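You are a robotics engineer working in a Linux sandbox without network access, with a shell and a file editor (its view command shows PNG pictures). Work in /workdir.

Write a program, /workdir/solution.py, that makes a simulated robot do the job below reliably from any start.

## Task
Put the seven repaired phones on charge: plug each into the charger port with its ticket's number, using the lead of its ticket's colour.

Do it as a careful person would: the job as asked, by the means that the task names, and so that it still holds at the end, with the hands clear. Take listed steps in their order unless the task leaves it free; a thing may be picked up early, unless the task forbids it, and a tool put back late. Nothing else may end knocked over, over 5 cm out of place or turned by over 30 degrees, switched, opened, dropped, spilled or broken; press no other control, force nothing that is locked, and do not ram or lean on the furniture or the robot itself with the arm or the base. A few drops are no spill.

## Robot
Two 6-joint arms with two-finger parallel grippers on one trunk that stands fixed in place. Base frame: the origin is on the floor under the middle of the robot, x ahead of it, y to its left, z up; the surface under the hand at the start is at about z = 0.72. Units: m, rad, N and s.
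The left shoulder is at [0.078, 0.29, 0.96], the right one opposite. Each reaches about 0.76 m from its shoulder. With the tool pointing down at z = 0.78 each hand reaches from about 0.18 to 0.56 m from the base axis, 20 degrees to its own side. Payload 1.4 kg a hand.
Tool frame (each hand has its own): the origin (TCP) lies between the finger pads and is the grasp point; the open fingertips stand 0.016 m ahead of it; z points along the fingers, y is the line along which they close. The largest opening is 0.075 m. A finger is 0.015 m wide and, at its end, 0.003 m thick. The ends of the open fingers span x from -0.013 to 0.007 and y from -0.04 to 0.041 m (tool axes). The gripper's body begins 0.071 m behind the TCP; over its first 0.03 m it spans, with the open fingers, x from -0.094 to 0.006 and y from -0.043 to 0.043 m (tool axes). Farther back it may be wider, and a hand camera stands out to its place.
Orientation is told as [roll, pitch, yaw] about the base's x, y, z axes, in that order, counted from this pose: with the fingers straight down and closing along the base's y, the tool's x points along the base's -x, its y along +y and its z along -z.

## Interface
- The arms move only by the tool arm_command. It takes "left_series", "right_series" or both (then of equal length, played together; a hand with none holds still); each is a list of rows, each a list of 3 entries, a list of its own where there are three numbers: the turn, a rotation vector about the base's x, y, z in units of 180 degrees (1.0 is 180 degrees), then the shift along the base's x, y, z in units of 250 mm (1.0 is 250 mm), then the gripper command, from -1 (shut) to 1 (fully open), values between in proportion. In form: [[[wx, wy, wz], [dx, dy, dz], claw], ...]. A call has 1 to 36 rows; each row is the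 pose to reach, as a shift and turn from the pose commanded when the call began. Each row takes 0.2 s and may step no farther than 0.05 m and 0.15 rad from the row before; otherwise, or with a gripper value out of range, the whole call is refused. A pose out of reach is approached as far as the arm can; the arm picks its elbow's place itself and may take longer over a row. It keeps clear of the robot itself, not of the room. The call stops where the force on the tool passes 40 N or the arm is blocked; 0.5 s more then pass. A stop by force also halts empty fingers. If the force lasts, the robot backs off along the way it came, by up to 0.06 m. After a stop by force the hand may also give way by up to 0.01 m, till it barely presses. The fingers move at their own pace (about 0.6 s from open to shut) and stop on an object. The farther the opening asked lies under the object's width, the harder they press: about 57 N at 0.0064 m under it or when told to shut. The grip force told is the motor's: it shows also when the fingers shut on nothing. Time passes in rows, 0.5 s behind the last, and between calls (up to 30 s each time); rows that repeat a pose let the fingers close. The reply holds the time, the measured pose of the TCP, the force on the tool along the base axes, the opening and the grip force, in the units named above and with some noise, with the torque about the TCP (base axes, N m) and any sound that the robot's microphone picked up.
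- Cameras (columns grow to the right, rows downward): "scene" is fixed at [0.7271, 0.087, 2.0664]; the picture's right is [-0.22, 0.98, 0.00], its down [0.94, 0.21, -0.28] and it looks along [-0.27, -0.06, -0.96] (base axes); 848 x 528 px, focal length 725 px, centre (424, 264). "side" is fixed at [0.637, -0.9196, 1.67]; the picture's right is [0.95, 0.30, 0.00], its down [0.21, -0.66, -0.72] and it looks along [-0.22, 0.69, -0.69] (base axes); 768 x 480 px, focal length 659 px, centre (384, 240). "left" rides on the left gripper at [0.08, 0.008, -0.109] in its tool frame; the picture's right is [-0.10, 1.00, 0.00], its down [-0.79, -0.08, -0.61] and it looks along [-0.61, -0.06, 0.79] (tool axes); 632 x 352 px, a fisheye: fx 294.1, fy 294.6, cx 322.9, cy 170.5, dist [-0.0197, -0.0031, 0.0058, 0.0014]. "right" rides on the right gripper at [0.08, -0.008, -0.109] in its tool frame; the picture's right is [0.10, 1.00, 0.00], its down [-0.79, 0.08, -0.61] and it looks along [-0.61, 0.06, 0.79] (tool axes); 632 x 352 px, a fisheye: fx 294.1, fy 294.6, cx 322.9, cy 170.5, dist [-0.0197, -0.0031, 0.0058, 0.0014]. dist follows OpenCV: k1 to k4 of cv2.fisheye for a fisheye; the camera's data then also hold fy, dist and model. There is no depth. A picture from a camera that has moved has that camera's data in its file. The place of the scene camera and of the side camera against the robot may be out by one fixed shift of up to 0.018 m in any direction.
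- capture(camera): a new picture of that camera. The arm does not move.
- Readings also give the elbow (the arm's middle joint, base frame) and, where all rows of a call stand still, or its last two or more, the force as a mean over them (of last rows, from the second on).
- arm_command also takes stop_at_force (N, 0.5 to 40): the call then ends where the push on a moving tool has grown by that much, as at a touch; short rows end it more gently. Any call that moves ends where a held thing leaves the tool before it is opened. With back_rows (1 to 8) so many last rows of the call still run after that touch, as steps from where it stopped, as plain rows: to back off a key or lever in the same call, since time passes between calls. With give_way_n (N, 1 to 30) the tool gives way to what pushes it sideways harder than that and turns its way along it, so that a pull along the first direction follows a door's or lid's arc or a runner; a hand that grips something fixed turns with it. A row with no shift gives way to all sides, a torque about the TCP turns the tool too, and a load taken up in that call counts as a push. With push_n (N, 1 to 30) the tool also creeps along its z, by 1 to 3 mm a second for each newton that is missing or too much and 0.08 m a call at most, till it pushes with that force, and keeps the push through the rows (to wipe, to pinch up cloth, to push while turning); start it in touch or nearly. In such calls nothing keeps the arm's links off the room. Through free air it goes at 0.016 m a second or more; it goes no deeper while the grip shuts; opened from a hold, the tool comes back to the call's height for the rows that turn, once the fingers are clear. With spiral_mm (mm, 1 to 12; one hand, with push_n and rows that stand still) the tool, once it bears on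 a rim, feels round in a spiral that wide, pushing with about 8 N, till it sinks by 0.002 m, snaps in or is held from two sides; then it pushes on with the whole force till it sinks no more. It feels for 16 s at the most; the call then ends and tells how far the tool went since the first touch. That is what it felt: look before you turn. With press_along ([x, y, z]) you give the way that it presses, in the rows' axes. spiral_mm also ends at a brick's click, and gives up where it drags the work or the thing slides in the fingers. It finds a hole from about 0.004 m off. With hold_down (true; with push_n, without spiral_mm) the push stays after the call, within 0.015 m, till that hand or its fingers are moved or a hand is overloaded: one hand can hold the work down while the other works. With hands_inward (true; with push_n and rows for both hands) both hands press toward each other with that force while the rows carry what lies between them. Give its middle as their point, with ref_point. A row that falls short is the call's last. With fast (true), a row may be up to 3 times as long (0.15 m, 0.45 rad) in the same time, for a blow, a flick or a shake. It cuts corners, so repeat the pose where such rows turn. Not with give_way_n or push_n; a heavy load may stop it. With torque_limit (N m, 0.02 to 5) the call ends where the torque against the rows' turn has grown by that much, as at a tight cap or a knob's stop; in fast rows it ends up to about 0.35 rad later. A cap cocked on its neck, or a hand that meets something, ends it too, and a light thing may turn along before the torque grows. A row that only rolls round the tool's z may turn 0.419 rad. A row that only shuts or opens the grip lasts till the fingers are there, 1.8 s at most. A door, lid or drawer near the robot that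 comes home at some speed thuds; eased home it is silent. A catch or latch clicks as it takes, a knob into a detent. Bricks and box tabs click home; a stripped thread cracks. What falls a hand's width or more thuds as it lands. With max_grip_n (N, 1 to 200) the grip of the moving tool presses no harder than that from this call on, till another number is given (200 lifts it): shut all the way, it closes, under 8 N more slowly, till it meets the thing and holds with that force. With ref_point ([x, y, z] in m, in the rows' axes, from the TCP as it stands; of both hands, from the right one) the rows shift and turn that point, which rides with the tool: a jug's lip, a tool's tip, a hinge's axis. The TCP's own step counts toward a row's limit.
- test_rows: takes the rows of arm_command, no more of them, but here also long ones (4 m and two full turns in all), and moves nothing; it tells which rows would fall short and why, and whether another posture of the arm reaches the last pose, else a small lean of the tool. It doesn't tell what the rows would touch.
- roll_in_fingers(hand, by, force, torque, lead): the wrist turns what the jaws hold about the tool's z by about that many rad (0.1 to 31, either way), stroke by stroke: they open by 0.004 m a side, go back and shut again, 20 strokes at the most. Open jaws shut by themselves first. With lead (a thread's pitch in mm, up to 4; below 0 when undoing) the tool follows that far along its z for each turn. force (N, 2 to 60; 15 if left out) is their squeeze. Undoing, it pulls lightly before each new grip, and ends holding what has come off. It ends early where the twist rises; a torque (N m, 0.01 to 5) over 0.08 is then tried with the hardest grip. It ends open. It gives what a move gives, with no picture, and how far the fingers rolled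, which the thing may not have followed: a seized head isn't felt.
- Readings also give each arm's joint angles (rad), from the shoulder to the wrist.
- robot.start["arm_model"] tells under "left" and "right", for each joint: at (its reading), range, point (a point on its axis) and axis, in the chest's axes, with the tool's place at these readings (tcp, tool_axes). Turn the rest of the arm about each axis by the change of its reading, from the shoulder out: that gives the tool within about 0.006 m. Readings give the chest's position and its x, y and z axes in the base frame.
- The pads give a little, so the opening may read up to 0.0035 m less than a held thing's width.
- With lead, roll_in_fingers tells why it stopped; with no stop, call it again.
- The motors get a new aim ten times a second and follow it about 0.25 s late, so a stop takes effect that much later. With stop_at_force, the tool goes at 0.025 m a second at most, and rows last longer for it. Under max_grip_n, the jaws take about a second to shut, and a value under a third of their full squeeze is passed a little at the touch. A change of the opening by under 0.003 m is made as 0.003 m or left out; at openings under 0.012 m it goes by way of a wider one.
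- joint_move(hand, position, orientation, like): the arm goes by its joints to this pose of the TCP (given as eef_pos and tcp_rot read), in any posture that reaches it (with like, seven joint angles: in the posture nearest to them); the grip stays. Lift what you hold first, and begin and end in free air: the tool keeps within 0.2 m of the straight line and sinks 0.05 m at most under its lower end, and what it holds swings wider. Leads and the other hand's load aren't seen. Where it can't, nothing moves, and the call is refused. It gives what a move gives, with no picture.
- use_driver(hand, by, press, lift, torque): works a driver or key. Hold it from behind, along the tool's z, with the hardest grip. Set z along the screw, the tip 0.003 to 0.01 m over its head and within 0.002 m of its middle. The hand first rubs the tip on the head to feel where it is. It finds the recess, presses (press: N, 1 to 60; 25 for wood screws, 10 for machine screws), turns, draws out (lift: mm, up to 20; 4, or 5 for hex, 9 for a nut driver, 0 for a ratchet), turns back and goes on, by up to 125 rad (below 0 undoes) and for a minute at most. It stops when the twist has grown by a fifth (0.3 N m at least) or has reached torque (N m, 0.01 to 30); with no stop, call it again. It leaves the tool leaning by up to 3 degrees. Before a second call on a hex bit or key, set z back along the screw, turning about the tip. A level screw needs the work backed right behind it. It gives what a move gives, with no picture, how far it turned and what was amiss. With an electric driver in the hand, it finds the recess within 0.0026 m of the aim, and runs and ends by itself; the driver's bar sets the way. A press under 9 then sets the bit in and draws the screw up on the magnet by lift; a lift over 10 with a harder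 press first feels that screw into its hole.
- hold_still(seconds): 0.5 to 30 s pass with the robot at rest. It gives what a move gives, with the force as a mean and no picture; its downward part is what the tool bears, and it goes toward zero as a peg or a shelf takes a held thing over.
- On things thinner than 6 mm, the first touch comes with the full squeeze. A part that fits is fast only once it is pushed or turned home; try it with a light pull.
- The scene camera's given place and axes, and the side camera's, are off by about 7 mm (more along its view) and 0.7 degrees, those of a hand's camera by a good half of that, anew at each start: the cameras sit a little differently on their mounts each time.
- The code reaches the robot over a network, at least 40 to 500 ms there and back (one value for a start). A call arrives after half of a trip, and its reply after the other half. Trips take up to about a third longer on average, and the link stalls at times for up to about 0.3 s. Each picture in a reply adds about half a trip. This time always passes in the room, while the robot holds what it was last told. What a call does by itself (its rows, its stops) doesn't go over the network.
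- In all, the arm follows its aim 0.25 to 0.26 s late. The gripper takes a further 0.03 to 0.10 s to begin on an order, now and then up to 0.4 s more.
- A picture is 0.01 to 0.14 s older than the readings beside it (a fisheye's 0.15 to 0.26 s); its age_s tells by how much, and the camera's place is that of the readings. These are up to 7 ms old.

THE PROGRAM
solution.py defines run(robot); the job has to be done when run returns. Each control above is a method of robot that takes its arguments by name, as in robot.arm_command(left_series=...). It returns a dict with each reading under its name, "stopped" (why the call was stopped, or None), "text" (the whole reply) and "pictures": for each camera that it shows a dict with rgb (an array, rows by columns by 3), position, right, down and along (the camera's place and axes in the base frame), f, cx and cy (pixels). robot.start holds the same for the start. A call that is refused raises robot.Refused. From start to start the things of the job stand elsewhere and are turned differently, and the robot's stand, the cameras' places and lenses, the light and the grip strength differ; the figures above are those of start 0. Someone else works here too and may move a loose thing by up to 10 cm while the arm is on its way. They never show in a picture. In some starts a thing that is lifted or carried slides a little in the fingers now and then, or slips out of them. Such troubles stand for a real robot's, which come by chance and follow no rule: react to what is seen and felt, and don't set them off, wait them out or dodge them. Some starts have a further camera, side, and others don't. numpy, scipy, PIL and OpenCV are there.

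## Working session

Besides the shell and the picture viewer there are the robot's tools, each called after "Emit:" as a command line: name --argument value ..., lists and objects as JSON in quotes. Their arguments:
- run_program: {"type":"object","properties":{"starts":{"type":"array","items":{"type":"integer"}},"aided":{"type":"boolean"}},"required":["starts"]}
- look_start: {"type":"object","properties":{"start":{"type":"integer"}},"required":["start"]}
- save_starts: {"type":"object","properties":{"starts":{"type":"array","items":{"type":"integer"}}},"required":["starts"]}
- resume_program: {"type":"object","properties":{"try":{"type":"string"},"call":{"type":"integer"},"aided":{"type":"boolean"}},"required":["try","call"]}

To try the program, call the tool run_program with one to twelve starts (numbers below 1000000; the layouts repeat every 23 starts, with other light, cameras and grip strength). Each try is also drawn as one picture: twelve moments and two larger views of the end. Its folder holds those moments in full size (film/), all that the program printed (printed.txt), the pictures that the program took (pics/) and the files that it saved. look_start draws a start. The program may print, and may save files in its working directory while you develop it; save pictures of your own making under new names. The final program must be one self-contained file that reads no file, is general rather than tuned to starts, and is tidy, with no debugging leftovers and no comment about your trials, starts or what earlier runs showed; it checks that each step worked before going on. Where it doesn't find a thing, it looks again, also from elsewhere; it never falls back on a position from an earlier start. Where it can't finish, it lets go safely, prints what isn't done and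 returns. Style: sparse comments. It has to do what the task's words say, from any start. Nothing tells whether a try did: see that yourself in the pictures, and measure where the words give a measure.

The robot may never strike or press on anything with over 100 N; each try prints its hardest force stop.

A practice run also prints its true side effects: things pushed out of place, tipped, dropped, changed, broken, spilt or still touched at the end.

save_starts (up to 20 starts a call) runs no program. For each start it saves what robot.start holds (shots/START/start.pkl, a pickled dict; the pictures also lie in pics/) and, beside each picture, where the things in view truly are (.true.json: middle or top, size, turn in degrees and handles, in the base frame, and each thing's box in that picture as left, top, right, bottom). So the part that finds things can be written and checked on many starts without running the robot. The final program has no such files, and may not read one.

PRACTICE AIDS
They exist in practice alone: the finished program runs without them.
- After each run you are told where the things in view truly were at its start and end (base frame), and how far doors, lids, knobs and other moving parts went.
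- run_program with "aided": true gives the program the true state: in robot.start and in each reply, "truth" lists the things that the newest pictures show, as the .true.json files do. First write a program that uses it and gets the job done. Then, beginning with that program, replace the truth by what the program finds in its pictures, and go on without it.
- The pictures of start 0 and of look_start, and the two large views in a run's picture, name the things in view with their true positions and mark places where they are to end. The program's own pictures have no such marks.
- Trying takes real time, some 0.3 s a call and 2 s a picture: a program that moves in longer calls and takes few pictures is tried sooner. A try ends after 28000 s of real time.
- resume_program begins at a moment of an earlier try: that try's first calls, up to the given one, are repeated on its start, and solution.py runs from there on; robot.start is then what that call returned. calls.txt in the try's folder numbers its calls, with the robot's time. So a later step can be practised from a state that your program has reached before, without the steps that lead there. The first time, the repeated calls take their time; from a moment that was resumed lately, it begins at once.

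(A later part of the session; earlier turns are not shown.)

```bash
cd /workdir; cat src/c_view.py src/d_arm.py
```

```text
# ---------------------------------------------------------------- leads in a picture

HUES = {'green': -2.6, 'yellow': -1.53, 'orange': -0.75, 'red': 0.0, 'purple': 1.18, 'blue': 2.03}
LEAST_SATURATION = [0.3 if colour == 'green' else 0.42 for colour in HUES]
COLOURS = list(HUES) + ['white']
TABLE_ZONE = ((-0.34, 0.008), (-0.48, 0.56))

Kind = namedtuple('Kind', 'name length width height shell')
WIDE = Kind('wide', 25 * MM, 15.5 * MM, 7.6 * MM, 10 * MM)
NARROW = Kind('narrow', 22 * MM, 11.5 * MM, 6.4 * MM, 6.5 * MM)
KINDS = (WIDE, NARROW)
CABLE = Kind('cable', 17 * MM, 3.8 * MM, 3.8 * MM, 0)
SLEEVE = (9 * MM, 3.6 * MM, 2.6 * MM)

Plug = namedtuple('Plug', 'colour kind pose misfit seen')
Strand = namedtuple('Strand', 'kind pose distance')


def hue_of(tone):
    """Nearest hue and saturation of colours that are given relative to the table's."""
    hue = np.arctan2(tone[..., 2] - tone[..., 1], tone[..., 0] - tone[..., 1])
    nearest = np.cos(hue[..., None] - np.array(list(HUES.values()), np.float32)).argmax(-1)
    return nearest, np.ptp(tone, axis=-1) / (tone.max(-1) + 0.05)


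def plug_solids(kind):
    """Corners of a plug's body, top face, sleeve and metal shell; the origin is the body's middle."""
    box = np.array(list(itertools.product((1, -1), repeat=3))) / 2
    ring = np.array([(0, np.cos(a), np.sin(a)) for a in np.arange(8) * np.pi / 4])
    body, end = box * kind[1:4], X * kind.length / 2
    sleeve = np.vstack([ring * SLEEVE[1] - end, ring * SLEEVE[2] - end - X * SLEEVE[0]])
    shell = box * [kind.shell, 0.72 * kind.width, 0.5 * kind.height] + end + X * kind.shell / 2
    return body, body[::2], sleeve, shell


def outside(corners, pixels):
    """Signed distance of pixels from the convex outline of the corners."""
    hull = corners[cv2.convexHull(corners.astype(np.float32), returnPoints=False)[:, 0]]
    side = np.roll(hull, -1, 0) - hull
    normal = side[:, ::-1] * [1, -1] / (norm(side, axis=1, keepdims=True) + 1e-9)
    return (pixels @ normal.T - (hull * normal).sum(1)).max(1)


class View:
    """A hand camera's picture, with the camera's pose in the rack's frame."""

    def __init__(self, lens, rgb, pose, fingers):
        self.lens, self.rgb, self.pose, self.fingers = lens, rgb, pose, fingers
        rays = lens.rays @ pose[:3, :3].T
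        ground = pose[:3, 3] - rays * (pose[2, 3] / np.minimum(rays[..., 2:], -1e-3))
        self.open = ~grown(fingers, 1)
        self.below_ports = ground[..., 0] * pose[2, 3] < 0.018 * (ground[..., 0] - pose[0, 3])
        self.table = self.open.copy()
        for axis, (low, high) in enumerate(TABLE_ZONE):
            self.table &= (ground[..., axis] > low) & (ground[..., axis] < high)
        middle = self.table & (ground[..., 0] > -0.24) & (ground[..., 1] > -0.4) & (ground[..., 1] < 0.48)
        self.tone = self.relative_to_table(rgb, middle if middle.sum() > 500 else ~fingers)
        nearest, saturation = hue_of(self.tone)
        lit = ramp(self.tone.max(2) * (1 + self.table), 0.2, 0.35)
        strong = grown(saturation * lit > np.take(LEAST_SATURATION, nearest), 2)
        tint = ramp(saturation, 0.04, 0.65) * lit * strong
        self.share = {colour: (tint * (nearest == k)).astype(np.float32) for k, colour in enumerate(HUES)}
        red, green, blue = cv2.split(self.tone)
        pale = ramp((blue - red) / (blue + 0.05), 0.03, 0.15) * ramp(blue / (green + 0.01), 0.9, 0.98) * ~strong
        self.pale = np.maximum(pale * ramp(blue, 0.28, 0.42), ramp(0.85 - red, 0, 0.15) * self.table * ~strong)
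        self.shade = ramp(0.5 - self.tone.max(2), 0, 0.15)
        self.share['white'] = (pale * ramp(blue, 0.4, 0.8) + ramp(blue, 1.15, 1.75) * ~strong) / 2
        self.leads = sum(self.share.values())

    def relative_to_table(self, rgb, where):
        usual = np.median(rgb[where], 0)
        plain = self.table & (abs(np.log((rgb + 1.0) / usual)).max(2) < 0.35)
        small = np.where(plain[..., None], rgb, usual).astype(np.uint8)[::4, ::4]
        local = cv2.resize(cv2.medianBlur(np.ascontiguousarray(small), 19).astype(np.float32), rgb.shape[1::-1])
        return rgb / (cv2.GaussianBlur(local, (0, 0), 8) + 1)

    def project(self, points):
        return self.lens.project(self.pose, points)

    def at(self, image, points):
        return sample(image.astype(np.float32, copy=False), self.project(points))

    def fit_plug(self, colour, kind, guess, moves=((X * MM, Y * MM), (Z / 20,)), close=False):
        """Lays a plug's outline on the picture; other leads and the fingers may hide part of it.

        A plug close to the hand may be off the table, and in the hand's shadow."""
        solids, levels, image = plug_solids(kind), (1, 0, 1), self.share[colour]
        known = (self.open if close else self.table) * (1 - ramp(self.leads - image, 0.2, 0.6))
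        if colour == 'white' and close:
            image, known = self.pale, known * self.below_ports
        elif colour == 'white':
            levels = (0.55, 1, 0.9)
        if close:
            known = known * np.maximum(image, 1 - 0.85 * self.shade)
        steps = np.array([np.r_[0, 0, 0, d] for d in moves[0]] + [np.r_[w, 0, 0, 0] for w in moves[1]])
        state = np.zeros(len(steps))
        outline = lambda v, solid: self.project(apply(nudged(guess, v @ steps), solid))
        for margin in (4 * MM, 2.5 * MM):
            box = outline(state, solids[0] + np.sign(solids[0]) * [margin, margin, margin / 3])
            region = cv2.fillConvexPoly(np.zeros(known.shape, np.uint8), cv2.convexHull(box.round().astype(np.int32)), 1)
            rows, columns = np.nonzero(region * known)
            if len(rows) < 40:
                return Plug(colour, kind, guess, 9.0, 0.0)
            pixels, weight, share = np.c_[columns, rows], known[rows, columns], image[rows, columns]

            def cover(v):
                inside = lambda solid: 0.5 - 0.5 * np.tanh(outside(outline(v, solid), pixels))
                gain = lambda part, rest: (weight * part) @ rest / ((weight * part) @ part + 1e-6)
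                model = np.max([level * inside(solid) for solid, level in zip(solids, levels) if level], 0)
                shell = inside(solids[3]) * (1 - inside(solids[0])) if colour == 'white' else 0 * model
                model = model * np.clip(gain(model, share), 0.7, 1.05)
                return model + shell * (np.clip(gain(shell, share - model), 0, 1) if close else 0.25)

            state = least_squares(lambda v: np.r_[weight * (cover(v) - share), 0.05 * v], state,
                                  max_nfev=12, xtol=0.01, ftol=1e-3).x
        model, body = cover(state), outline(state, solids[0])
        misfit = weight @ (model - share) ** 2 / (weight @ model ** 2 + 1)
        seen = weight[outside(body, pixels) < 0].sum() / cv2.contourArea(cv2.convexHull(body.astype(np.float32)))
        return Plug(colour, kind, nudged(guess, state @ steps), misfit, min(seen, 1.0))

    def plugs(self, colour):
        """Fits of both kinds at every spot where a plug of this colour may lie on the table."""
        cell, zone = 1.5 * MM, TABLE_ZONE
        x, y = np.meshgrid(np.arange(*zone[0], cell), np.arange(*zone[1], cell), indexing='ij')
        own = ramp(self.share[colour], 0.1, 0.6) * self.table
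        layers = [self.at(own, np.dstack([x, y, 0 * x + z * MM])) for z in (1.2, 3.5, 5.8)]
        solid, low = np.min(layers, 0), layers[1]
        blobs = cv2.GaussianBlur(solid, (0, 0), 3.5 * MM / cell)
        peaks = np.argwhere((blobs > 0.5) & (blobs == cv2.dilate(blobs, np.ones((11, 11)))))
        alone = blobs - cv2.GaussianBlur(solid, (0, 0), 14 * MM / cell)
        inner = np.array(list(itertools.product((-8, -4, 0, 4, 8), (-4, 0, 4))))
        outer = np.array([(a, b) for a in (-8, -3, 3, 8) for b in (-10.5, 10.5)] + [(16, -4), (16, 0), (16, 4)]
                         + [(-17, 7), (-17, -7)])
        tail = np.array([(-15, 0), (-18, 0), (-21, 0), (-24, 0)])
        beside_tail = np.array([(a, b) for a in (-20, -23) for b in (-5.5, 5.5)])
        yaws = np.arange(36) * np.pi / 18
        spin = np.array([turn(Z * a)[:2, :2] for a in yaws]) * MM / cell
        shifts = np.array(list(itertools.product(range(-4, 5, 2), repeat=2)))
        found = []
        for peak in sorted(peaks, key=lambda p: -alone[tuple(p)])[:12]:
            def mean(image, points):
                cells = peak + shifts[:, None, None] + np.einsum('yab,nb->yna', spin, points)
                return sample(image, cells[..., ::-1]).mean(-1)

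            score = mean(solid, inner) - mean(solid, outer) + 0.5 * mean(low, tail)
            s, a = np.unravel_index((score + 0.08 * np.cos(yaws)).argmax(), score.shape)
            spot = np.array(zone)[:, 0] + (peak + shifts[s]) * cell
            mere_light = colour == 'white' and (mean(low, tail) - mean(low, beside_tail))[s, a] < 0.4
            if score[s, a] > 0.6 and not mere_light and all(norm(spot - fits[0].pose[:2, 3]) > 0.012 for fits in found):
                found.append([self.fit_plug(colour, kind, flat(*spot, kind.height / 2, yaws[a])) for kind in KINDS])
        return found

    def strands(self, colour, point):
        """Where this lead lies bare enough for the fingers, by the distance along it from a point.

        Each strand heads along the lead toward that point."""
        span = np.arange(-150, 151)
        points = np.dstack([*np.meshgrid(point[0] + span * MM, point[1] + span * MM, indexing='ij'),
                            np.full((len(span),) * 2, 2 * MM)])
        own = self.at(ramp(self.share[colour], 0.1, 0.5) * self.table, points)
        busy = self.at(np.maximum(ramp(self.leads, 0.25, 0.6), ~self.table), points)
        foreign = self.at(ramp(self.leads - self.share[colour], 0.25, 0.6), points)
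        u, v = np.mgrid[-15:16, -15:16]
        yaws, line, score = np.arange(18) * np.pi / 18, [], []
        mean = lambda image, patch: cv2.filter2D(image, -1, patch / patch.sum())
        for yaw in yaws:
            along, across = abs(u * np.cos(yaw) + v * np.sin(yaw)), abs(v * np.cos(yaw) - u * np.sin(yaw))
            between, under = (along < 9) & (across < 6), (along < 9) & (across > 5) & (across < 12)
            line.append(mean(own, (along < 8) & (across < 1.2)) - 1.5 * mean(foreign, between))
            score.append(line[-1] - 4 * mean(busy, under) - 4 * mean(foreign, between))
        score = np.array(score)
        trace = grown(np.max(line, 0) > 0.35, 5)
        if not trace.any():
            return []
        apart = np.where(trace, np.hypot(*np.meshgrid(span, span)), np.inf)
        distance, reached = np.full(trace.shape, np.inf), apart == apart.min()
        for step in range(0, 300, 2):
            distance[reached] = np.minimum(distance[reached], apart.min() + step)
            reached = grown(reached, 2) & trace
        distance = np.where(np.isinf(distance), 300 + apart, distance)
        best = score.max(0)
        strands = []
        for cell in np.argwhere((best > 0.6) & (best >= cv2.dilate(best, np.ones((5, 5)))))[:, :, None]:
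            yaw = yaws[score[:, cell[0, 0], cell[1, 0]].argmax()]
            ends = (cell + np.outer([np.cos(yaw), np.sin(yaw)], [5, -5])).round().astype(int).clip(0, len(span) - 1)
            yaw += np.pi * np.less(*distance[tuple(ends)][::-1])
            strands.append(Strand(CABLE, flat(*points[tuple(cell[:, 0])], yaw), distance[tuple(cell[:, 0])] * MM))
        return sorted(strands, key=lambda strand: strand.distance)

    def find_port(self, port, kind):
        """The port's place, put right sideways by where its dark mouth shows."""
        a, b = PORT_HALF if kind is WIDE else SOCKET_HALF
        y, z = (grid.ravel() for grid in np.mgrid[-a - MM:a + MM:30j, -b - MM:b + MM:14j])
        shifts = MM * np.mgrid[-3:3.1:0.5, -3:3.1:0.2, 0:1].reshape(3, -1).T
        points = port + shifts[:, None] + np.c_[0 * y, y, z]
        weight = self.at(self.open, points) + 1e-6
        seen, model = (values - np.average(values + 0 * weight, 1, weight)[:, None] for values in (
            np.log(self.at(self.rgb.max(2), points) + 10), np.tanh(np.maximum(abs(y) - a, abs(z) - b) * 3 / MM)))
        dot = lambda u, v: (weight * u * v).sum(1)
        likeness = dot(seen, model) / np.sqrt(dot(seen, seen) * dot(model, model) + 1e-9) * (weight.mean(1) > 0.55)
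        note('port', shifts[likeness.argmax()], likeness.max())  #D
        return port + Y * shifts[likeness.argmax()] * (likeness.max() > 0.85)

    def crossed(self, plug):
        """The area in square mm that leads, its own too, cover close around a plug's body and ahead of it."""
        kind = plug.kind
        x, y = np.mgrid[-kind.length / 2 - 4 * MM:tip_of(kind)[0] + 12 * MM:MM, -kind.width / 2 - 5.5 * MM:kind.width / 2 + 6 * MM:MM]
        points = apply(plug.pose, np.c_[x.ravel(), y.ravel(), 0 * x.ravel()])
        pixels = self.project(points)
        bare = np.all([outside(self.project(apply(plug.pose, solid)), pixels) > 3 for solid in plug_solids(kind)], 0)
        return (self.at(ramp(self.leads, 0.25, 0.6) * self.below_ports, points) * bare).sum()

    def clutter(self, pose, xs, ys, ignore=None):
        """The share of a patch, given in mm in the pose's axes, that leads cover or that can't be seen."""
        x, y = np.meshgrid(xs, ys)
        points = apply(flat(*pose[:2, 3], 2 * MM, heading(pose)), MM * np.dstack([x, y, 0 * x]))
        leads = self.at((self.leads - self.share.get(ignore, 0)) * self.open, points)
        return np.mean(ramp(leads, 0.25, 0.6) + 0.3 * (1 - self.at(self.open, points)))


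# ---------------------------------------------------------------- tickets

GLYPHS = """
....###.... ...####.... ...#####... ......###.. ..#######.. ....###.... .#########.
..#####.... ..#######.. ..#######.. .....####.. .########.. ...######.. .#########.
.######.... .###..###.. .###..###.. ....#####.. .###....... ..###.###.. ......####.
..#.###.... .###...###. ..#....###. ....#####.. .###....... .###....... ......###..
....###.... .......##.. .......##.. ...##.###.. .###.###... .###....... ......###..
....###.... ......###.. ....#####.. ..###.###.. .########.. .#######... .....###...
....###.... .....###... ....####... ..##..###.. .#########. .########.. .....###...
....###.... ....####... ....#####.. .##...###.. ..#....###. .###...###. ....###....
....###.... ...###..... .......###. .##...###.. .......###. .###...###. ....###....
....###.... ..###...... .##....###. ########### .......###. .###...###. ...###.....
....###.... ..###...... .###..####. ......####. .###...###. .###...##.. ...###.....
.#########. .#########. .########.. ......###.. ..#######.. ..#######.. ...###.....
.#########. .#########. ..######... .......##.. ..######... ...#####... ...###.....
"""
DIGITS = np.array([[[c == '#' for c in word] for word in line.split()]
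                   for line in GLYPHS.strip().splitlines()], float).swapaxes(0, 1)

Ticket = namedtuple('Ticket', 'colour number skew clarity')


def read_ticket(view, slot):
    """Colour, number and skew of one ticket, or None where it can't be made out."""
    pose = ticket_pose(slot, 0)
    edges = edges_of(rectangle(pose[:3, 3], X * TICKET_HALF[0], Y * TICKET_HALF[1], 1, (8, 8), 'ticket'))
    hidden = view.at(grown(view.fingers, 2), edges.points) > 0
    if hidden.any() or behind_charger(view.pose[:3, 3], edges.points).any():
        return None
    uv, normal = edge_normals(view.lens, view.pose, edges)
    offset, clear = edge_offsets(grey_of(view.rgb), uv, normal, 3)
    moves = (np.cross(Z, edges.points - pose[:3, 3]), X, Y, edges.bright)
    slope = np.array([((view.project(edges.points + 1e-4 * m) - uv) * normal).sum(1) / 1e-4 for m in moves]).T
    skew = np.linalg.lstsq(slope * clear[:, None], offset * clear, rcond=None)[0][0]
    x, y = np.meshgrid(np.arange(13, -26, -1) * MM, np.arange(19, -20, -1) * MM, indexing='ij')
    patch = view.at(view.tone, apply(ticket_pose(slot, skew), np.dstack([x, y, 0 * x])))
    paper = np.median(patch[:, [0, -1]], (0, 1))
    ink = norm(patch - paper, axis=2)[:, 3:-3].reshape(13, 3, 11, 3).mean((1, 3))
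    likeness = np.array([np.corrcoef(ink.ravel(), digit.ravel())[0, 1] for digit in DIGITS])
    second, best = np.sort(likeness)[-2:]
    if not (best > 0.7 and best - second > 0.05):
        return None
    nearest, saturation = hue_of(paper)
    return Ticket(COLOURS[nearest] if saturation > 0.38 else 'white', likeness.argmax() + 1, skew, best)


# ---------------------------------------------------------------- arms

JOINTS = [0, 1, 3, 4, 5, 6]
STIFFNESS = np.array([80, 80, 80, 10, 10, 10.0])
DOWN = np.diag([-1.0, 1.0, -1.0])
FULL_OPENING = 0.075
GENTLE, FIRM = 15, 200
BODY_FRONT, BODY_TOP = 0.203, 0.895
RANGES = {'left': (-0.26, 0.47), 'right': (-0.45, 0.30)}


class Trouble(Exception):
    """A step that didn't work and may be tried again."""


def hand(x, y, z, yaw=0.0, lean=25):
    """A tool pose with the fingers leaning forward by `lean` degrees."""
    return frame((x, y, z), turn(Z * yaw) @ turn(-Y * np.radians(lean)) @ DOWN)


def camera_pose(picture):
    return frame(picture['position'], squared(np.transpose([picture[k] for k in ('right', 'down', 'along')])))


class Chain:
    def __init__(self, model, chest):
        self.home, self.limits, points, axes = (np.array(model[k])[JOINTS] for k in ('at', 'range', 'point', 'axis'))
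        self.points, self.axes = points + chest, axes / norm(axes, axis=1, keepdims=True)
        self.tool = frame(np.add(model['tcp'], chest), squared(model['tool_axes']).T)

    def forward(self, joints):
        pose, axes, points = np.eye(4), [], []
        for axis, point, spin in zip(self.axes, self.points, turn(self.axes * (joints - self.home)[:, None])):
            axes.append(pose[:3, :3] @ axis)
            points.append(apply(pose, point))
            pose = pose @ frame(point - spin @ point, spin)
        pose = pose @ self.tool
        return pose, np.c_[axes, np.cross(axes, pose[:3, 3] - points)].T

    def room(self, joints):
        return min((joints - self.limits[:, 0]).min(), (self.limits[:, 1] - joints).min(), joints[2] - 0.35)

    def inverse(self, goal, joints=None):
        joints = self.home if joints is None else joints
        for _ in range(25):
            pose, jacobian = self.forward(joints)
            error = gap(goal, pose)
            if abs(error).max() < 2e-5:
                break
            step = np.linalg.solve(jacobian.T @ jacobian + 1e-5 * np.eye(6), jacobian.T @ error)
            joints = joints + step * min(1, 0.4 / abs(step).max())
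        return joints, norm(error)


class Calibration:
    """Kalman filter for the rack's place and for each arm's joint offsets."""

    def __init__(self):
        self.state = np.zeros(28)
        self.variance = np.diag(np.r_[0.3, 0.3, 0.004, 0.3, ([0.03] * 6 + [0.004] * 3 + [0.002] * 3) * 2] ** 2)
        self.state[0] = 0.5

    def parts(self, side, state=None):
        state = self.state if state is None else state
        own = state[4:16] if side == 'left' else state[16:]
        return flat(state[0], state[1], TABLE_HEIGHT + state[2], state[3]), own[:6], nudged(np.eye(4), own[6:])

    @property
    def rack(self):
        return self.parts('left')[0]

    def tool(self, arm, state=None):
        rack, offsets, wrist = self.parts(arm.side, state)
        return inv(rack) @ arm.chain.forward(arm.joints + offsets)[0] @ arm.model_error @ wrist

    def update(self, arm, fit):
        noise = inv(fit.information) + np.diag(np.repeat([0.004, 0.0015], 3) ** 2)
        state = self.state
        for _ in range(3):
            camera = self.tool(arm, state) @ arm.mount
            slope = np.array([gap(self.tool(arm, state + d) @ arm.mount, camera) for d in 1e-5 * np.eye(28)]).T / 1e-5
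            gain = self.variance @ slope.T @ inv(slope @ self.variance @ slope.T + noise)
            state = self.state + gain @ (gap(fit.pose, camera) + slope @ (state - self.state))
        self.state, self.variance = state, self.variance - gain @ slope @ self.variance


class Arm:
    def __init__(self, robot, side, calibration):
        self.robot, self.side, self.calibration, self.range = robot, side, calibration, RANGES[side]
        self.chain = Chain(robot.start['arm_model'][side], np.array(robot.start['chest position']))
        self.read(robot.start)
        picture = robot.start['pictures'][side]
        self.lens = Lens(picture)
        self.given_mount = self.mount = inv(self.reading) @ camera_pose(picture)
        self.backdrop = grey_of(picture['rgb'])
        self.commanded, self.correction = self.reading, np.zeros(6)
        self.claw, self.squeeze, self.held, self.overreach = 1.0, FIRM, None, 1 * MM

    def read(self, reply):
        value = lambda name: np.array(reply[self.side + '_' + name])
        self.reading = frame(value('eef_pos'), Rotation.from_euler('xyz', value('tcp_rot')).as_matrix() @ DOWN)
        self.force = value('ft_force')  #D
        self.joints, self.opening = value('joint angles')[JOINTS], float(value('gripper_width'))

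    @property
    def model_error(self):
        return inv(self.chain.forward(self.joints)[0]) @ self.reading

    @property
    def pose(self):
        """Where the tool truly is, in the rack's frame."""
        return nudged(self.calibration.tool(self), self.correction)

    def solve(self, goal):
        """The joint angles for a pose, and how far in rad they stay from their ends; below 0 if it's out of reach."""
        rack, offsets, wrist = self.calibration.parts(self.side)
        joints, miss = self.chain.inverse(rack @ nudged(goal, -self.correction) @ inv(self.model_error @ wrist))
        return joints - offsets, -1.0 if miss > 1e-3 else self.chain.room(joints - offsets)

    def can_reach(self, goal, margin=0.05):
        """Whether the joints allow the pose, clear of the robot's body and of the other, parked hand."""
        camera = apply(self.calibration.rack @ goal, self.mount[:3, 3])
        inward = SIDES[self.side] * (goal[1, 3] - self.range[self.side == 'right'])
        return (camera[0] > BODY_FRONT or camera[2] > BODY_TOP) and inward > 0 and self.solve(goal)[1] > margin

    def aim_for(self, goal, force=None, at=None):
        """The aim under which the soft joints bring the tool to `goal` while it pushes with `force`."""
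        joints, room = self.solve(goal)
        if room < -0.1:
            raise Trouble('the %s arm cannot reach there' % self.side)
        if force is not None:
            axes = self.calibration.rack[:3, :3]
            load = np.r_[axes @ np.cross(goal[:3, :3] @ at, force), axes @ force]
            joints = joints + self.chain.forward(joints)[1].T @ load / STIFFNESS
        return joints

    def play(self, aims, stride=0.03, rest=2, ease=1):
        """Goes through joint angles, smoothed over `ease` rows; tells whether it was stopped, and what was heard."""
        error, forward = self.model_error, lambda joints: self.chain.forward(joints)[0]
        path = [self.chain.inverse(self.commanded @ inv(error), self.joints)[0]]
        for aim in aims:
            probes = [forward(joints) for joints in np.linspace(path[-1], aim, 5)]
            longest = max(max(norm(step[3:]) / stride, norm(step[:3]) / 0.12) for step in map(gap, probes[1:], probes))
            path += list(np.linspace(path[-1], aim, int(4 * longest) + 2)[1:])
        path = path[:1] * (ease - 1) + path[1:] + path[-1:] * (rest + ease - 1)
        path, heard = [forward(np.mean(path[k:k + ease], 0)) @ error for k in range(len(path) - ease + 1)], ''
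        while path:
            steps = [gap(pose, self.commanded) for pose in path[:36]]
            rows = [[list(step[:3] / np.pi), list(step[3:] / 0.25), self.claw] for step in steps]
            reply = self.robot.arm_command(**{self.side + '_series': rows}, max_grip_n=self.squeeze)
            self.read(reply)
            heard += ' '.join(line for line in reply['text'].splitlines() if line.startswith('heard'))
            if 'heard' in reply['text']: note(*[line for line in reply['text'].splitlines() if line.startswith('heard')])  #D
            if reply['stopped'] or 'out of reach' in reply['text']:
                self.commanded = self.reading
                note('STOP', self.side, str(reply['stopped'])[:150], [line[:160] for line in reply['text'].splitlines() if 'reach' in line])  #D
                return True, heard
            self.commanded, path = path[:36][-1], path[36:]
        return False, heard

    def move(self, *goals, **pace):
        stopped, _ = self.play([self.aim_for(goal) for goal in goals], **pace)
        if stopped:
            raise Trouble('the %s arm was stopped on its way' % self.side)
        self.commanded = nudged(self.commanded, 0.5 * gap(self.reading, self.commanded))

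    def set_jaws(self, opening):
        self.claw = float(np.clip(2 * opening / FULL_OPENING - 1, -1, 1))

    def work_jaws(self, opening):
        self.set_jaws(opening)
        self.squeeze = FIRM if opening else GENTLE
        self.play([], rest=5)

    def picture(self):
        picture = self.robot.capture(camera=self.side)['pictures'][self.side]
        self.reading = camera_pose(picture) @ inv(self.given_mount)
        if self.opening > FULL_OPENING - MM:
            self.backdrop = np.maximum(self.backdrop, grey_of(picture['rgb']))
        return picture['rgb']

    def find_mount(self):
        """Places the camera on the hand by the open fingers, which stay dark in every picture."""
        fit = fit_edges(self.lens, self.backdrop, self.given_mount, finger_edges(FULL_OPENING), (0.005, 0.004),
                        (22, 16, 12, 8, 5, 4, 3, 2, 2))
        note('mount', self.side, fit.share, gap(fit.pose, self.given_mount) * 1e3)  #D
        if fit.share > 0.6:
            self.mount = fit.pose
```

```bash
cd /workdir; cat src/e_plan.py src/f_insert.py
```

```text
# ---------------------------------------------------------------- grips and routes

TRAVEL_HEIGHT, CARRY_HEIGHT, HANGING_HEIGHT = 0.085, 0.05, 0.545
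HIGH_FRONT, HIGH_ACROSS, HIGH_SIDES = 0.35, 0.15, (-0.43, 0.43)
LEAD_SPAN = 0.40
RESTING_X, SPACING = -0.085, 0.044
DESCENT = ((-0.075, 1, 0.545), (-0.075, 1, 0.42), (-0.14, 1, 0.33), (-0.155, 0.6, 0.22), (-0.125, 0.15, 0.11))
ASIDE = {NARROW: 0.03, WIDE: -0.04}
ROOM_SIDES = (-0.50, 0.53)
WORKING_LEAN, LEANS = 25, (25, 12, 0, -10)
INSET = 3 * MM

Grip = namedtuple('Grip', 'arm lean backwards')


def tip_of(kind):
    return X * (kind.length / 2 + kind.shell)


def seated_pose(port, kind):
    return frame(port - X * kind.length / 2)


def fingertip_height(tool):
    return apply(tool, [FINGER_TIP, FINGER_FRONT[0]])[:, 2].min()


def grip_pose(place, kind, grip, along=0.0, lift=0.0):
    """The tool pose whose fingertips stand `lift` over the table at the rear of a plug that lies at `place`."""
    tool = hand(0, 0, 0, lean=grip.lean)
    shift = X * (INSET + along - kind.length / 2 - apply(tool, FINGER_TIP)[0]) + Z * (lift - fingertip_height(tool))
    return flat(*place[:2, 3], 0, heading(place) + np.pi * grip.backwards) @ shifted(tool, shift)


def clear_of_room(tool):
    corners = np.vstack([FINGER_BACK, FINGER_FRONT + Y * FINGER_BACK]) + Y * 0.012
    x, y, z = apply(tool, np.vstack([corners, corners * [1, -1, 1], (0.09, 0, -0.11), (0, 0, -0.2)])).T
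    top = np.where(abs(y) < CHARGER[1, 1] + 0.01, CHARGER[1, 2], TICKET_Z) + 4 * MM
    return not ((x > -2 * MM) & (z < top)).any() and ROOM_SIDES[0] < y.min() and y.max() < ROOM_SIDES[1]


def can_work_at(arm, tool):
    return clear_of_room(tool) and arm.can_reach(tool) and arm.can_reach(shifted(tool, Z * 0.05))


def grips(arms, thing, leans=LEANS, directions=(False, True)):
    """The grips by which a plug or a strand can be taken from the table, the best first."""
    for backwards, lean, arm in itertools.product(directions, leans, arms):
        if can_work_at(arm, grip_pose(thing.pose, thing.kind, Grip(arm, lean, backwards))):
            yield Grip(arm, lean, backwards)


def opening_for(view, plug, grip):
    """How much of other leads the fingertips would meet beside the plug, and the opening with which that is least."""
    foot = flat(*plug.pose[:2, 3], 0, heading(plug.pose) + np.pi * grip.backwards)
    xs, options = (INSET - plug.kind.length / 2) / MM + np.arange(-2, 12), []
    for spare in (14, 8):
        half = (plug.kind.width / MM + spare) / 2
        under, between = half + np.arange(-1, 5), np.arange(-half, half + 1)
        clutter = view.clutter(foot, xs, np.r_[under, -under]) + view.clutter(foot, xs, between, plug.colour)
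        options.append((clutter - 0.003 * spare, 2 * half * MM))
    note('clutter', np.array(options)[:, 0] * 100)  #D
    return min(options)


def grip_at_port(arm, kind, port):
    tool = grip_pose(seated_pose(port, kind), kind, Grip(arm, WORKING_LEAN, False))
    return shifted(tool, Z * (port[2] - kind.height / 2))


def can_insert(arm, kind, port):
    tool = grip_at_port(arm, kind, port)
    return arm.can_reach(shifted(tool, X * 0.015)) and arm.can_reach(shifted(tool, Z * 0.04 - X * 0.04))


def centred(pose):
    """A held plug's pose in the tool's frame; the jaws centre it and square it to themselves."""
    x, y = pose[:3, 0] * [1, 0, 1], Y * np.sign(pose[1, 1])
    return frame(pose[:3, 3] * [1, 0, 1], squared(np.c_[x, y, np.cross(x, y)]))


def aloft(arm, tool, z):
    """A tool pose taken up to height z: the higher it is, the more the hand levels out and turns along its arm."""
    side, (x, y) = SIDES[arm.side], tool[:2, 3]
    base_x, base_y, _ = apply(arm.calibration.rack, tool[:3, 3])
    yaw = np.arctan2(-tool[0, 1], tool[1, 1])
    lean = np.degrees(np.arctan2(tool[:2, 2] @ [np.cos(yaw), np.sin(yaw)], -tool[2, 2]))
    x += max(0, HIGH_FRONT - base_x) * ramp(z, 0.05, 0.2)
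    y += (np.clip(y, *HIGH_SIDES) - y + side * max(0, -HIGH_ACROSS - side * base_y)) * ramp(z, 0.05, 0.3)
    share, across = ramp(z, 0.05, 0.5), ramp(-side * base_y, -0.03, HIGH_ACROSS)
    return hand(x, y, z, yaw - share * (yaw + 0.7 * side * across), lean + share * (87 + 8 * across - lean))


def ascent(arm):
    """The way straight up, till the whole lead hangs free of the others."""
    start = arm.pose
    return [aloft(arm, shifted(start, X * share * (DESCENT[0][0] - start[0, 3])), z)
            for share, z in np.linspace((0, start[2, 3]), (1, HANGING_HEIGHT), 8)[1:]]


def descent(arm, spot, aside):
    """The way down to a spot by which the hanging end lands beside it, with the bight behind them both."""
    places = [(apply(spot, (x - spot[0, 3], share * aside, 0)), z) for x, share, z in DESCENT]
    return [aloft(arm, frame(place, spot[:3, :3]) @ inv(arm.held.pose), z) for place, z in places]


def arch(arm, goal, anchor, top):
    """Poses that carry a plug high enough for its lead to clear the others, without tugging the far end."""
    start = arm.pose @ arm.held.pose
    way, route = gap(goal, start), []
    for share in np.linspace(0, 1, 7):
        pose = nudged(start, share * way)
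        if 0 < share < 1 and abs(way[4]) > 0.1:
            pose[0, 3] = min(pose[0, 3], -0.1)
        free = np.sqrt(max((LEAD_SPAN - 0.04) ** 2 - norm(pose[:2, 3] - anchor) ** 2, 0))
        route.append(aloft(arm, pose @ inv(arm.held.pose), max(CARRY_HEIGHT + 0.015, min(free, abs(way[4]), top))))
    return route + [shifted(goal, Z * max(0, CARRY_HEIGHT - goal[2, 3])) @ inv(arm.held.pose)]


# ---------------------------------------------------------------- what to move next

LANES = np.arange(-0.40, 0.43, 0.01)
BEAM, STEP_COST, MOST_DETOURS = 120, 0.4, 2

Lie = namedtuple('Lie', 'low high bight loose')


def twin(key):
    return key[0], NARROW if key[1] is WIDE else WIDE


def closeness(distance, scale):
    return np.exp(-(distance / scale) ** 2)


def crowding(lies, lanes):
    """How much these leads are in the way of laying another one down in each lane."""
    low, high, bight, _ = np.array(lies).T[:, :, None]
    room = np.maximum(np.maximum(low - lanes, lanes - high) - SPACING / 2, 0)
    return (3 * closeness(room, 0.017) + 0.4 * closeness(bight - lanes, 0.06)).sum(0)


def can_hang(arm, lane, slack=0.0):
    """Whether the arm can hold a lead up over this lane."""
    across = -SIDES[arm.side] * (lane + arm.calibration.rack[1, 3])
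    return (across < HIGH_ACROSS - 0.03 + slack) & (SIDES[arm.side] * (lane - arm.range[arm.side == 'right']) > 0)


class Bench:
    """Where the plugs are and where they belong. A plug's key is its colour and kind."""

    def __init__(self, arms):
        self.arms = arms
        self.ports, self.inserters, self.loose, self.seated = {}, {}, {}, set()
        self.detours = Counter()

    def assign(self, key, port):
        """Notes a plug's port and the arms that can put it in, the handier one first."""
        arms = sorted(self.arms, key=lambda arm: -SIDES[arm.side] * (port[1] + arm.calibration.rack[1, 3]))
        self.ports[key], self.inserters[key] = port, [arm for arm in arms if can_insert(arm, key[1], port)] or arms[:1]

    def place(self, key):
        return self.loose[key].pose[:2, 3] if key in self.loose else self.ports[key][:2]

    def loose_keys(self, colour):
        return [(colour, kind) for kind in (NARROW, WIDE) if (colour, kind) not in self.seated]

    def guess(self, key, place):
        self.seated.discard(key)
        self.loose[key] = Plug(*key, flat(min(place[0], -0.05), place[1], key[1].height / 2), 9.0, 0.0)

    def seat(self, key):
        self.seated.add(key)
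        del self.loose[key]

    def home(self, colour):
        """The lane in which a lead lies when its narrow plug is in its phone."""
        return self.ports[colour, NARROW][1] + SPACING / 2

    def beside(self, key):
        """The clear lane for a plug whose twin is seated."""
        return self.ports[twin(key)][1] + SPACING * np.sign(ASIDE[twin(key)[1]])

    def lie(self, colour):
        ys, keys = [self.place((colour, kind))[1] for kind in KINDS], self.loose_keys(colour)
        slant = sum(self.loose[key].pose[1, 0] for key in keys) / 2
        return Lie(min(ys), max(ys), np.mean(ys) - 0.19 * slant, len(keys) == 2)

    def free_lanes(self, others, arms):
        """The lanes that these arms serve and that are freer than those next to them, the freest first."""
        cost = np.where(np.any([can_hang(arm, LANES) for arm in arms], 0), crowding(others, LANES), np.inf)
        best = (cost <= np.r_[np.inf, cost[:-1]]) & (cost < np.r_[cost[1:], np.inf])
        return sorted(zip(cost[best], LANES[best]))

    def lanes_for(self, colour, lie, others, may_detour):
        """Where a loose lead may go next, with the cost: to its phone, or aside for now."""
        here, home = (lie.low + lie.high) / 2, self.home(colour)
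        arms = [arm for arm in self.arms if can_hang(arm, here, 0.04)]
        lanes = [(cost, lane) for cost, lane in self.free_lanes(others, arms) if abs(lane - here) > 0.04][:4 * may_detour]
        if len(arms) == 2 or any(arm in self.inserters[colour, NARROW] and can_hang(arm, home) for arm in arms):
            return lanes + [(crowding(others, home)[0], home)]
        shared = LANES[can_hang(self.arms[0], LANES) & can_hang(self.arms[1], LANES)]
        return lanes + [min(zip(crowding(others, shared), shared))]

    def next_shift(self, reluctance):
        """The lead to move next and its lane.

        A lead that is plugged in at both ends would cover loose plugs, so each is first brought to its phone.
        This is the first step of the cheapest way to do so that a beam search finds."""
        left = lambda lies: [k for k, lie in enumerate(lies) if lie.loose and COLOURS[k] in reluctance]
        beam = [(0, (), tuple(map(self.lie, COLOURS)))]
        while left(beam[0][2]):
            plans = {lies: (cost, steps, lies) for cost, steps, lies in beam if not left(lies)}
            for cost, steps, lies in beam:
                for k in left(lies):
                    colour = COLOURS[k]
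                    may_detour = self.detours[colour] + sum(step[0] == colour for step in steps) < MOST_DETOURS
                    for price, lane in self.lanes_for(colour, lies[k], lies[:k] + lies[k + 1:], may_detour):
                        lie = Lie(lane - SPACING / 2, lane + SPACING / 2, lane, lane != self.home(colour))
                        after = lies[:k] + (lie,) + lies[k + 1:]
                        price += cost + STEP_COST + reluctance[colour] * (not steps)
                        if after not in plans or price < plans[after][0]:
                            plans[after] = price, steps + ((colour, lane),), after
            beam = sorted(plans.values(), key=lambda plan: plan[0] + STEP_COST * len(left(plan[2])))[:BEAM]
        self.whole = beam[0]  #D
        return beam[0][1][0]

    def resting_spots(self, arm, wish, taker=None):
        """Poses near the wish in which the arm might lay the held plug down for the taker, with their cost."""
        key, taker = arm.held[:2], taker or arm
        grip = Grip(taker, WORKING_LEAN, False)
        lanes = [y for y in LANES if can_work_at(taker, grip_pose(flat(RESTING_X + 0.02, y, 0), key[1], grip))]
        low, high = arm.range if taker is arm or not lanes else (lanes[0] + 0.01, lanes[-1] - 0.01)
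        wish = np.clip(wish, low, high)
        other, others = self.place(twin(key)), np.array([self.place(k) for k in self.ports if k != key])
        spots = []
        for x, y in itertools.product(RESTING_X + np.arange(-7, 4) * 0.01, wish + np.arange(-15, 16) * 0.01):
            if low <= y <= high:
                crowd = closeness(norm((others - [x, y]) * [0.6, 1], axis=1), 0.022).sum()
                stretch = max(0, norm([x, y] - other) - LEAD_SPAN)
                spots.append((abs(y - wish) + 0.7 * abs(x - RESTING_X) + 0.5 * crowd + 10 * stretch, x, y))
        for yaw in (0, 0.6, -0.6, 1.2, -1.2, 1.7, -1.7, 2.3, -2.3):
            poses = [(cost, flat(x, y, key[1].height / 2, yaw)) for cost, x, y in sorted(spots)]
            if any(can_work_at(arm, pose @ inv(arm.held.pose)) for _, pose in poses[:60:4]):
                return poses
        raise Trouble('there is no place to lay it')


def clearest(spots, arm, views=()):
    """The best of the spots that the arm can reach. The held lead hides each spot from one of the views at most."""
    patch = np.arange(-26, 32, 2), np.arange(-20, 21, 2)
    clutter = lambda pose: min((view.clutter(pose, *patch) for view in views), default=0)
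    for _, pose in sorted(spots, key=lambda spot: spot[0] + 1.5 * clutter(spot[1])):
        if can_work_at(arm, pose @ inv(arm.held.pose)):
            return pose
    raise Trouble('there is no place to lay it')

# ---------------------------------------------------------------- pushing a plug in

FLEX = 0.33 * MM
STANDOFF = 0.022
AIMS = [(0, 0), (0, -0.7), (0.8, 0), (-0.8, 0), (0, 1), (0, -2)]


class Missed(Trouble):
    """The plug didn't go in and is back in front of its port."""


class Insertion:
    """Brings the tip of the held plug into a port by feel, through the arm's soft joints."""

    def __init__(self, arm, port):
        self.arm, self.port, self.kind = arm, port, arm.held.kind
        self.tip = apply(arm.held.pose, tip_of(self.kind))
        self.trim, self.clicked = np.zeros(3), False

    def tool_at(self, offset):
        return frame(self.port + offset - tip_of(self.kind)) @ inv(self.arm.held.pose)

    @property
    def offset(self):
        return apply(self.arm.pose, self.tip) - self.port

    def withdraw(self, rise=0.0):
        here = self.offset * [1, 1, 0] + Z * (self.offset[2] + rise)
        self.arm.move(self.tool_at(here), self.tool_at(here * Z - X * STANDOFF), self.tool_at(-X * STANDOFF), stride=0.008)

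    def press(self, centre, steps):
        """Each step is a shift ahead and a shift up from the centre, in mm, and a push in N; tells the depth."""
        aims = [self.arm.aim_for(self.tool_at(centre + self.trim + X * (x * MM + push * FLEX) + Z * z * MM),
                                 X * push, self.tip) for x, z, push in steps]
        stopped, heard = self.arm.play(aims)
        self.clicked |= 'snap' in heard
        depth, _, height = self.offset
        if not self.clicked and self.arm.opening < self.kind.width - 4 * MM:
            raise Trouble('it left the fingers')
        if not self.clicked and (stopped or depth > self.kind.shell + 11 * MM):
            note('astray', self.offset)  #D
            self.withdraw(0.015 * (height > 4 * MM and depth > self.kind.shell + 11 * MM))
            raise Missed('it jammed or slid past its port')
        return depth

    def steer(self, aim, gain):
        self.trim += gain * np.clip(aim - self.offset, -3 * MM, 3 * MM) * [0, 1, 1]

    def run(self):
        self.press(np.zeros(3), [(x, 0, 0) for x in (-16, -11, -7, -4)])
        note('near', self.offset)  #D
        self.steer(np.zeros(3), 0.8)
        face = self.press(np.zeros(3), [(-2, 0, 0), (0, 0, 1), (1, 0, 2)])
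        note('touch', self.offset)  #D
        self.steer(np.zeros(3), 0.4)
        for y, z in AIMS:
            aim = np.array([min(face, 4 * MM), y * MM, z * MM + np.clip(0.5 * (face - 1.0 * MM), -2 * MM, 1.5 * MM)])
            sweep = [(0, z, 2.5) for z in (0, 2.5, 5, 5, 2.5, 0, -2.5, -5, -5, -2, 1, 2.5, 0)]
            pulse = [(1, 0, 5), (2, 0, 8), (2, 0, 10), (2, 0, 10), (2, 0, 10), (1, 0, 5), (0, 0, 2)]
            depth = self.press(aim, [(-4, 0, 0), (-4, 0, 0), (-2, 0, 0)] + sweep + pulse)
            note('try', aim, self.offset, self.trim)  #D
            if self.clicked or depth > min(face, 1.8 * MM) + 1.2 * MM:
                if self.push_home(face):
                    return
            else:
                face = min(face, depth)
            self.steer(aim, 0.5)
        self.withdraw()
        raise Missed('it would not go into its port')

    def push_home(self, face):
        """Pushes ever harder, rocking the plug a little, till it clicks."""
        for push, rock in ((15, 0), (18, 0), (21, 3), (24, 3)):
            if self.clicked:
                break
            shares = ((1, 0, 0.3), (2, 0, 0.55), (3, 1, 0.8), (4, 1, 1), (4, -1, 1), (4, -1, 1), (3, 0, 0.7),
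                      (2, 0, 0.4), (1, 0, 0.1))
            depth = self.press(self.offset, [(x, z * rock, share * push) for x, z, share in shares])
            note('push', push, self.offset)  #D
            if depth < face + 2 * MM:
                break
        return self.clicked
```

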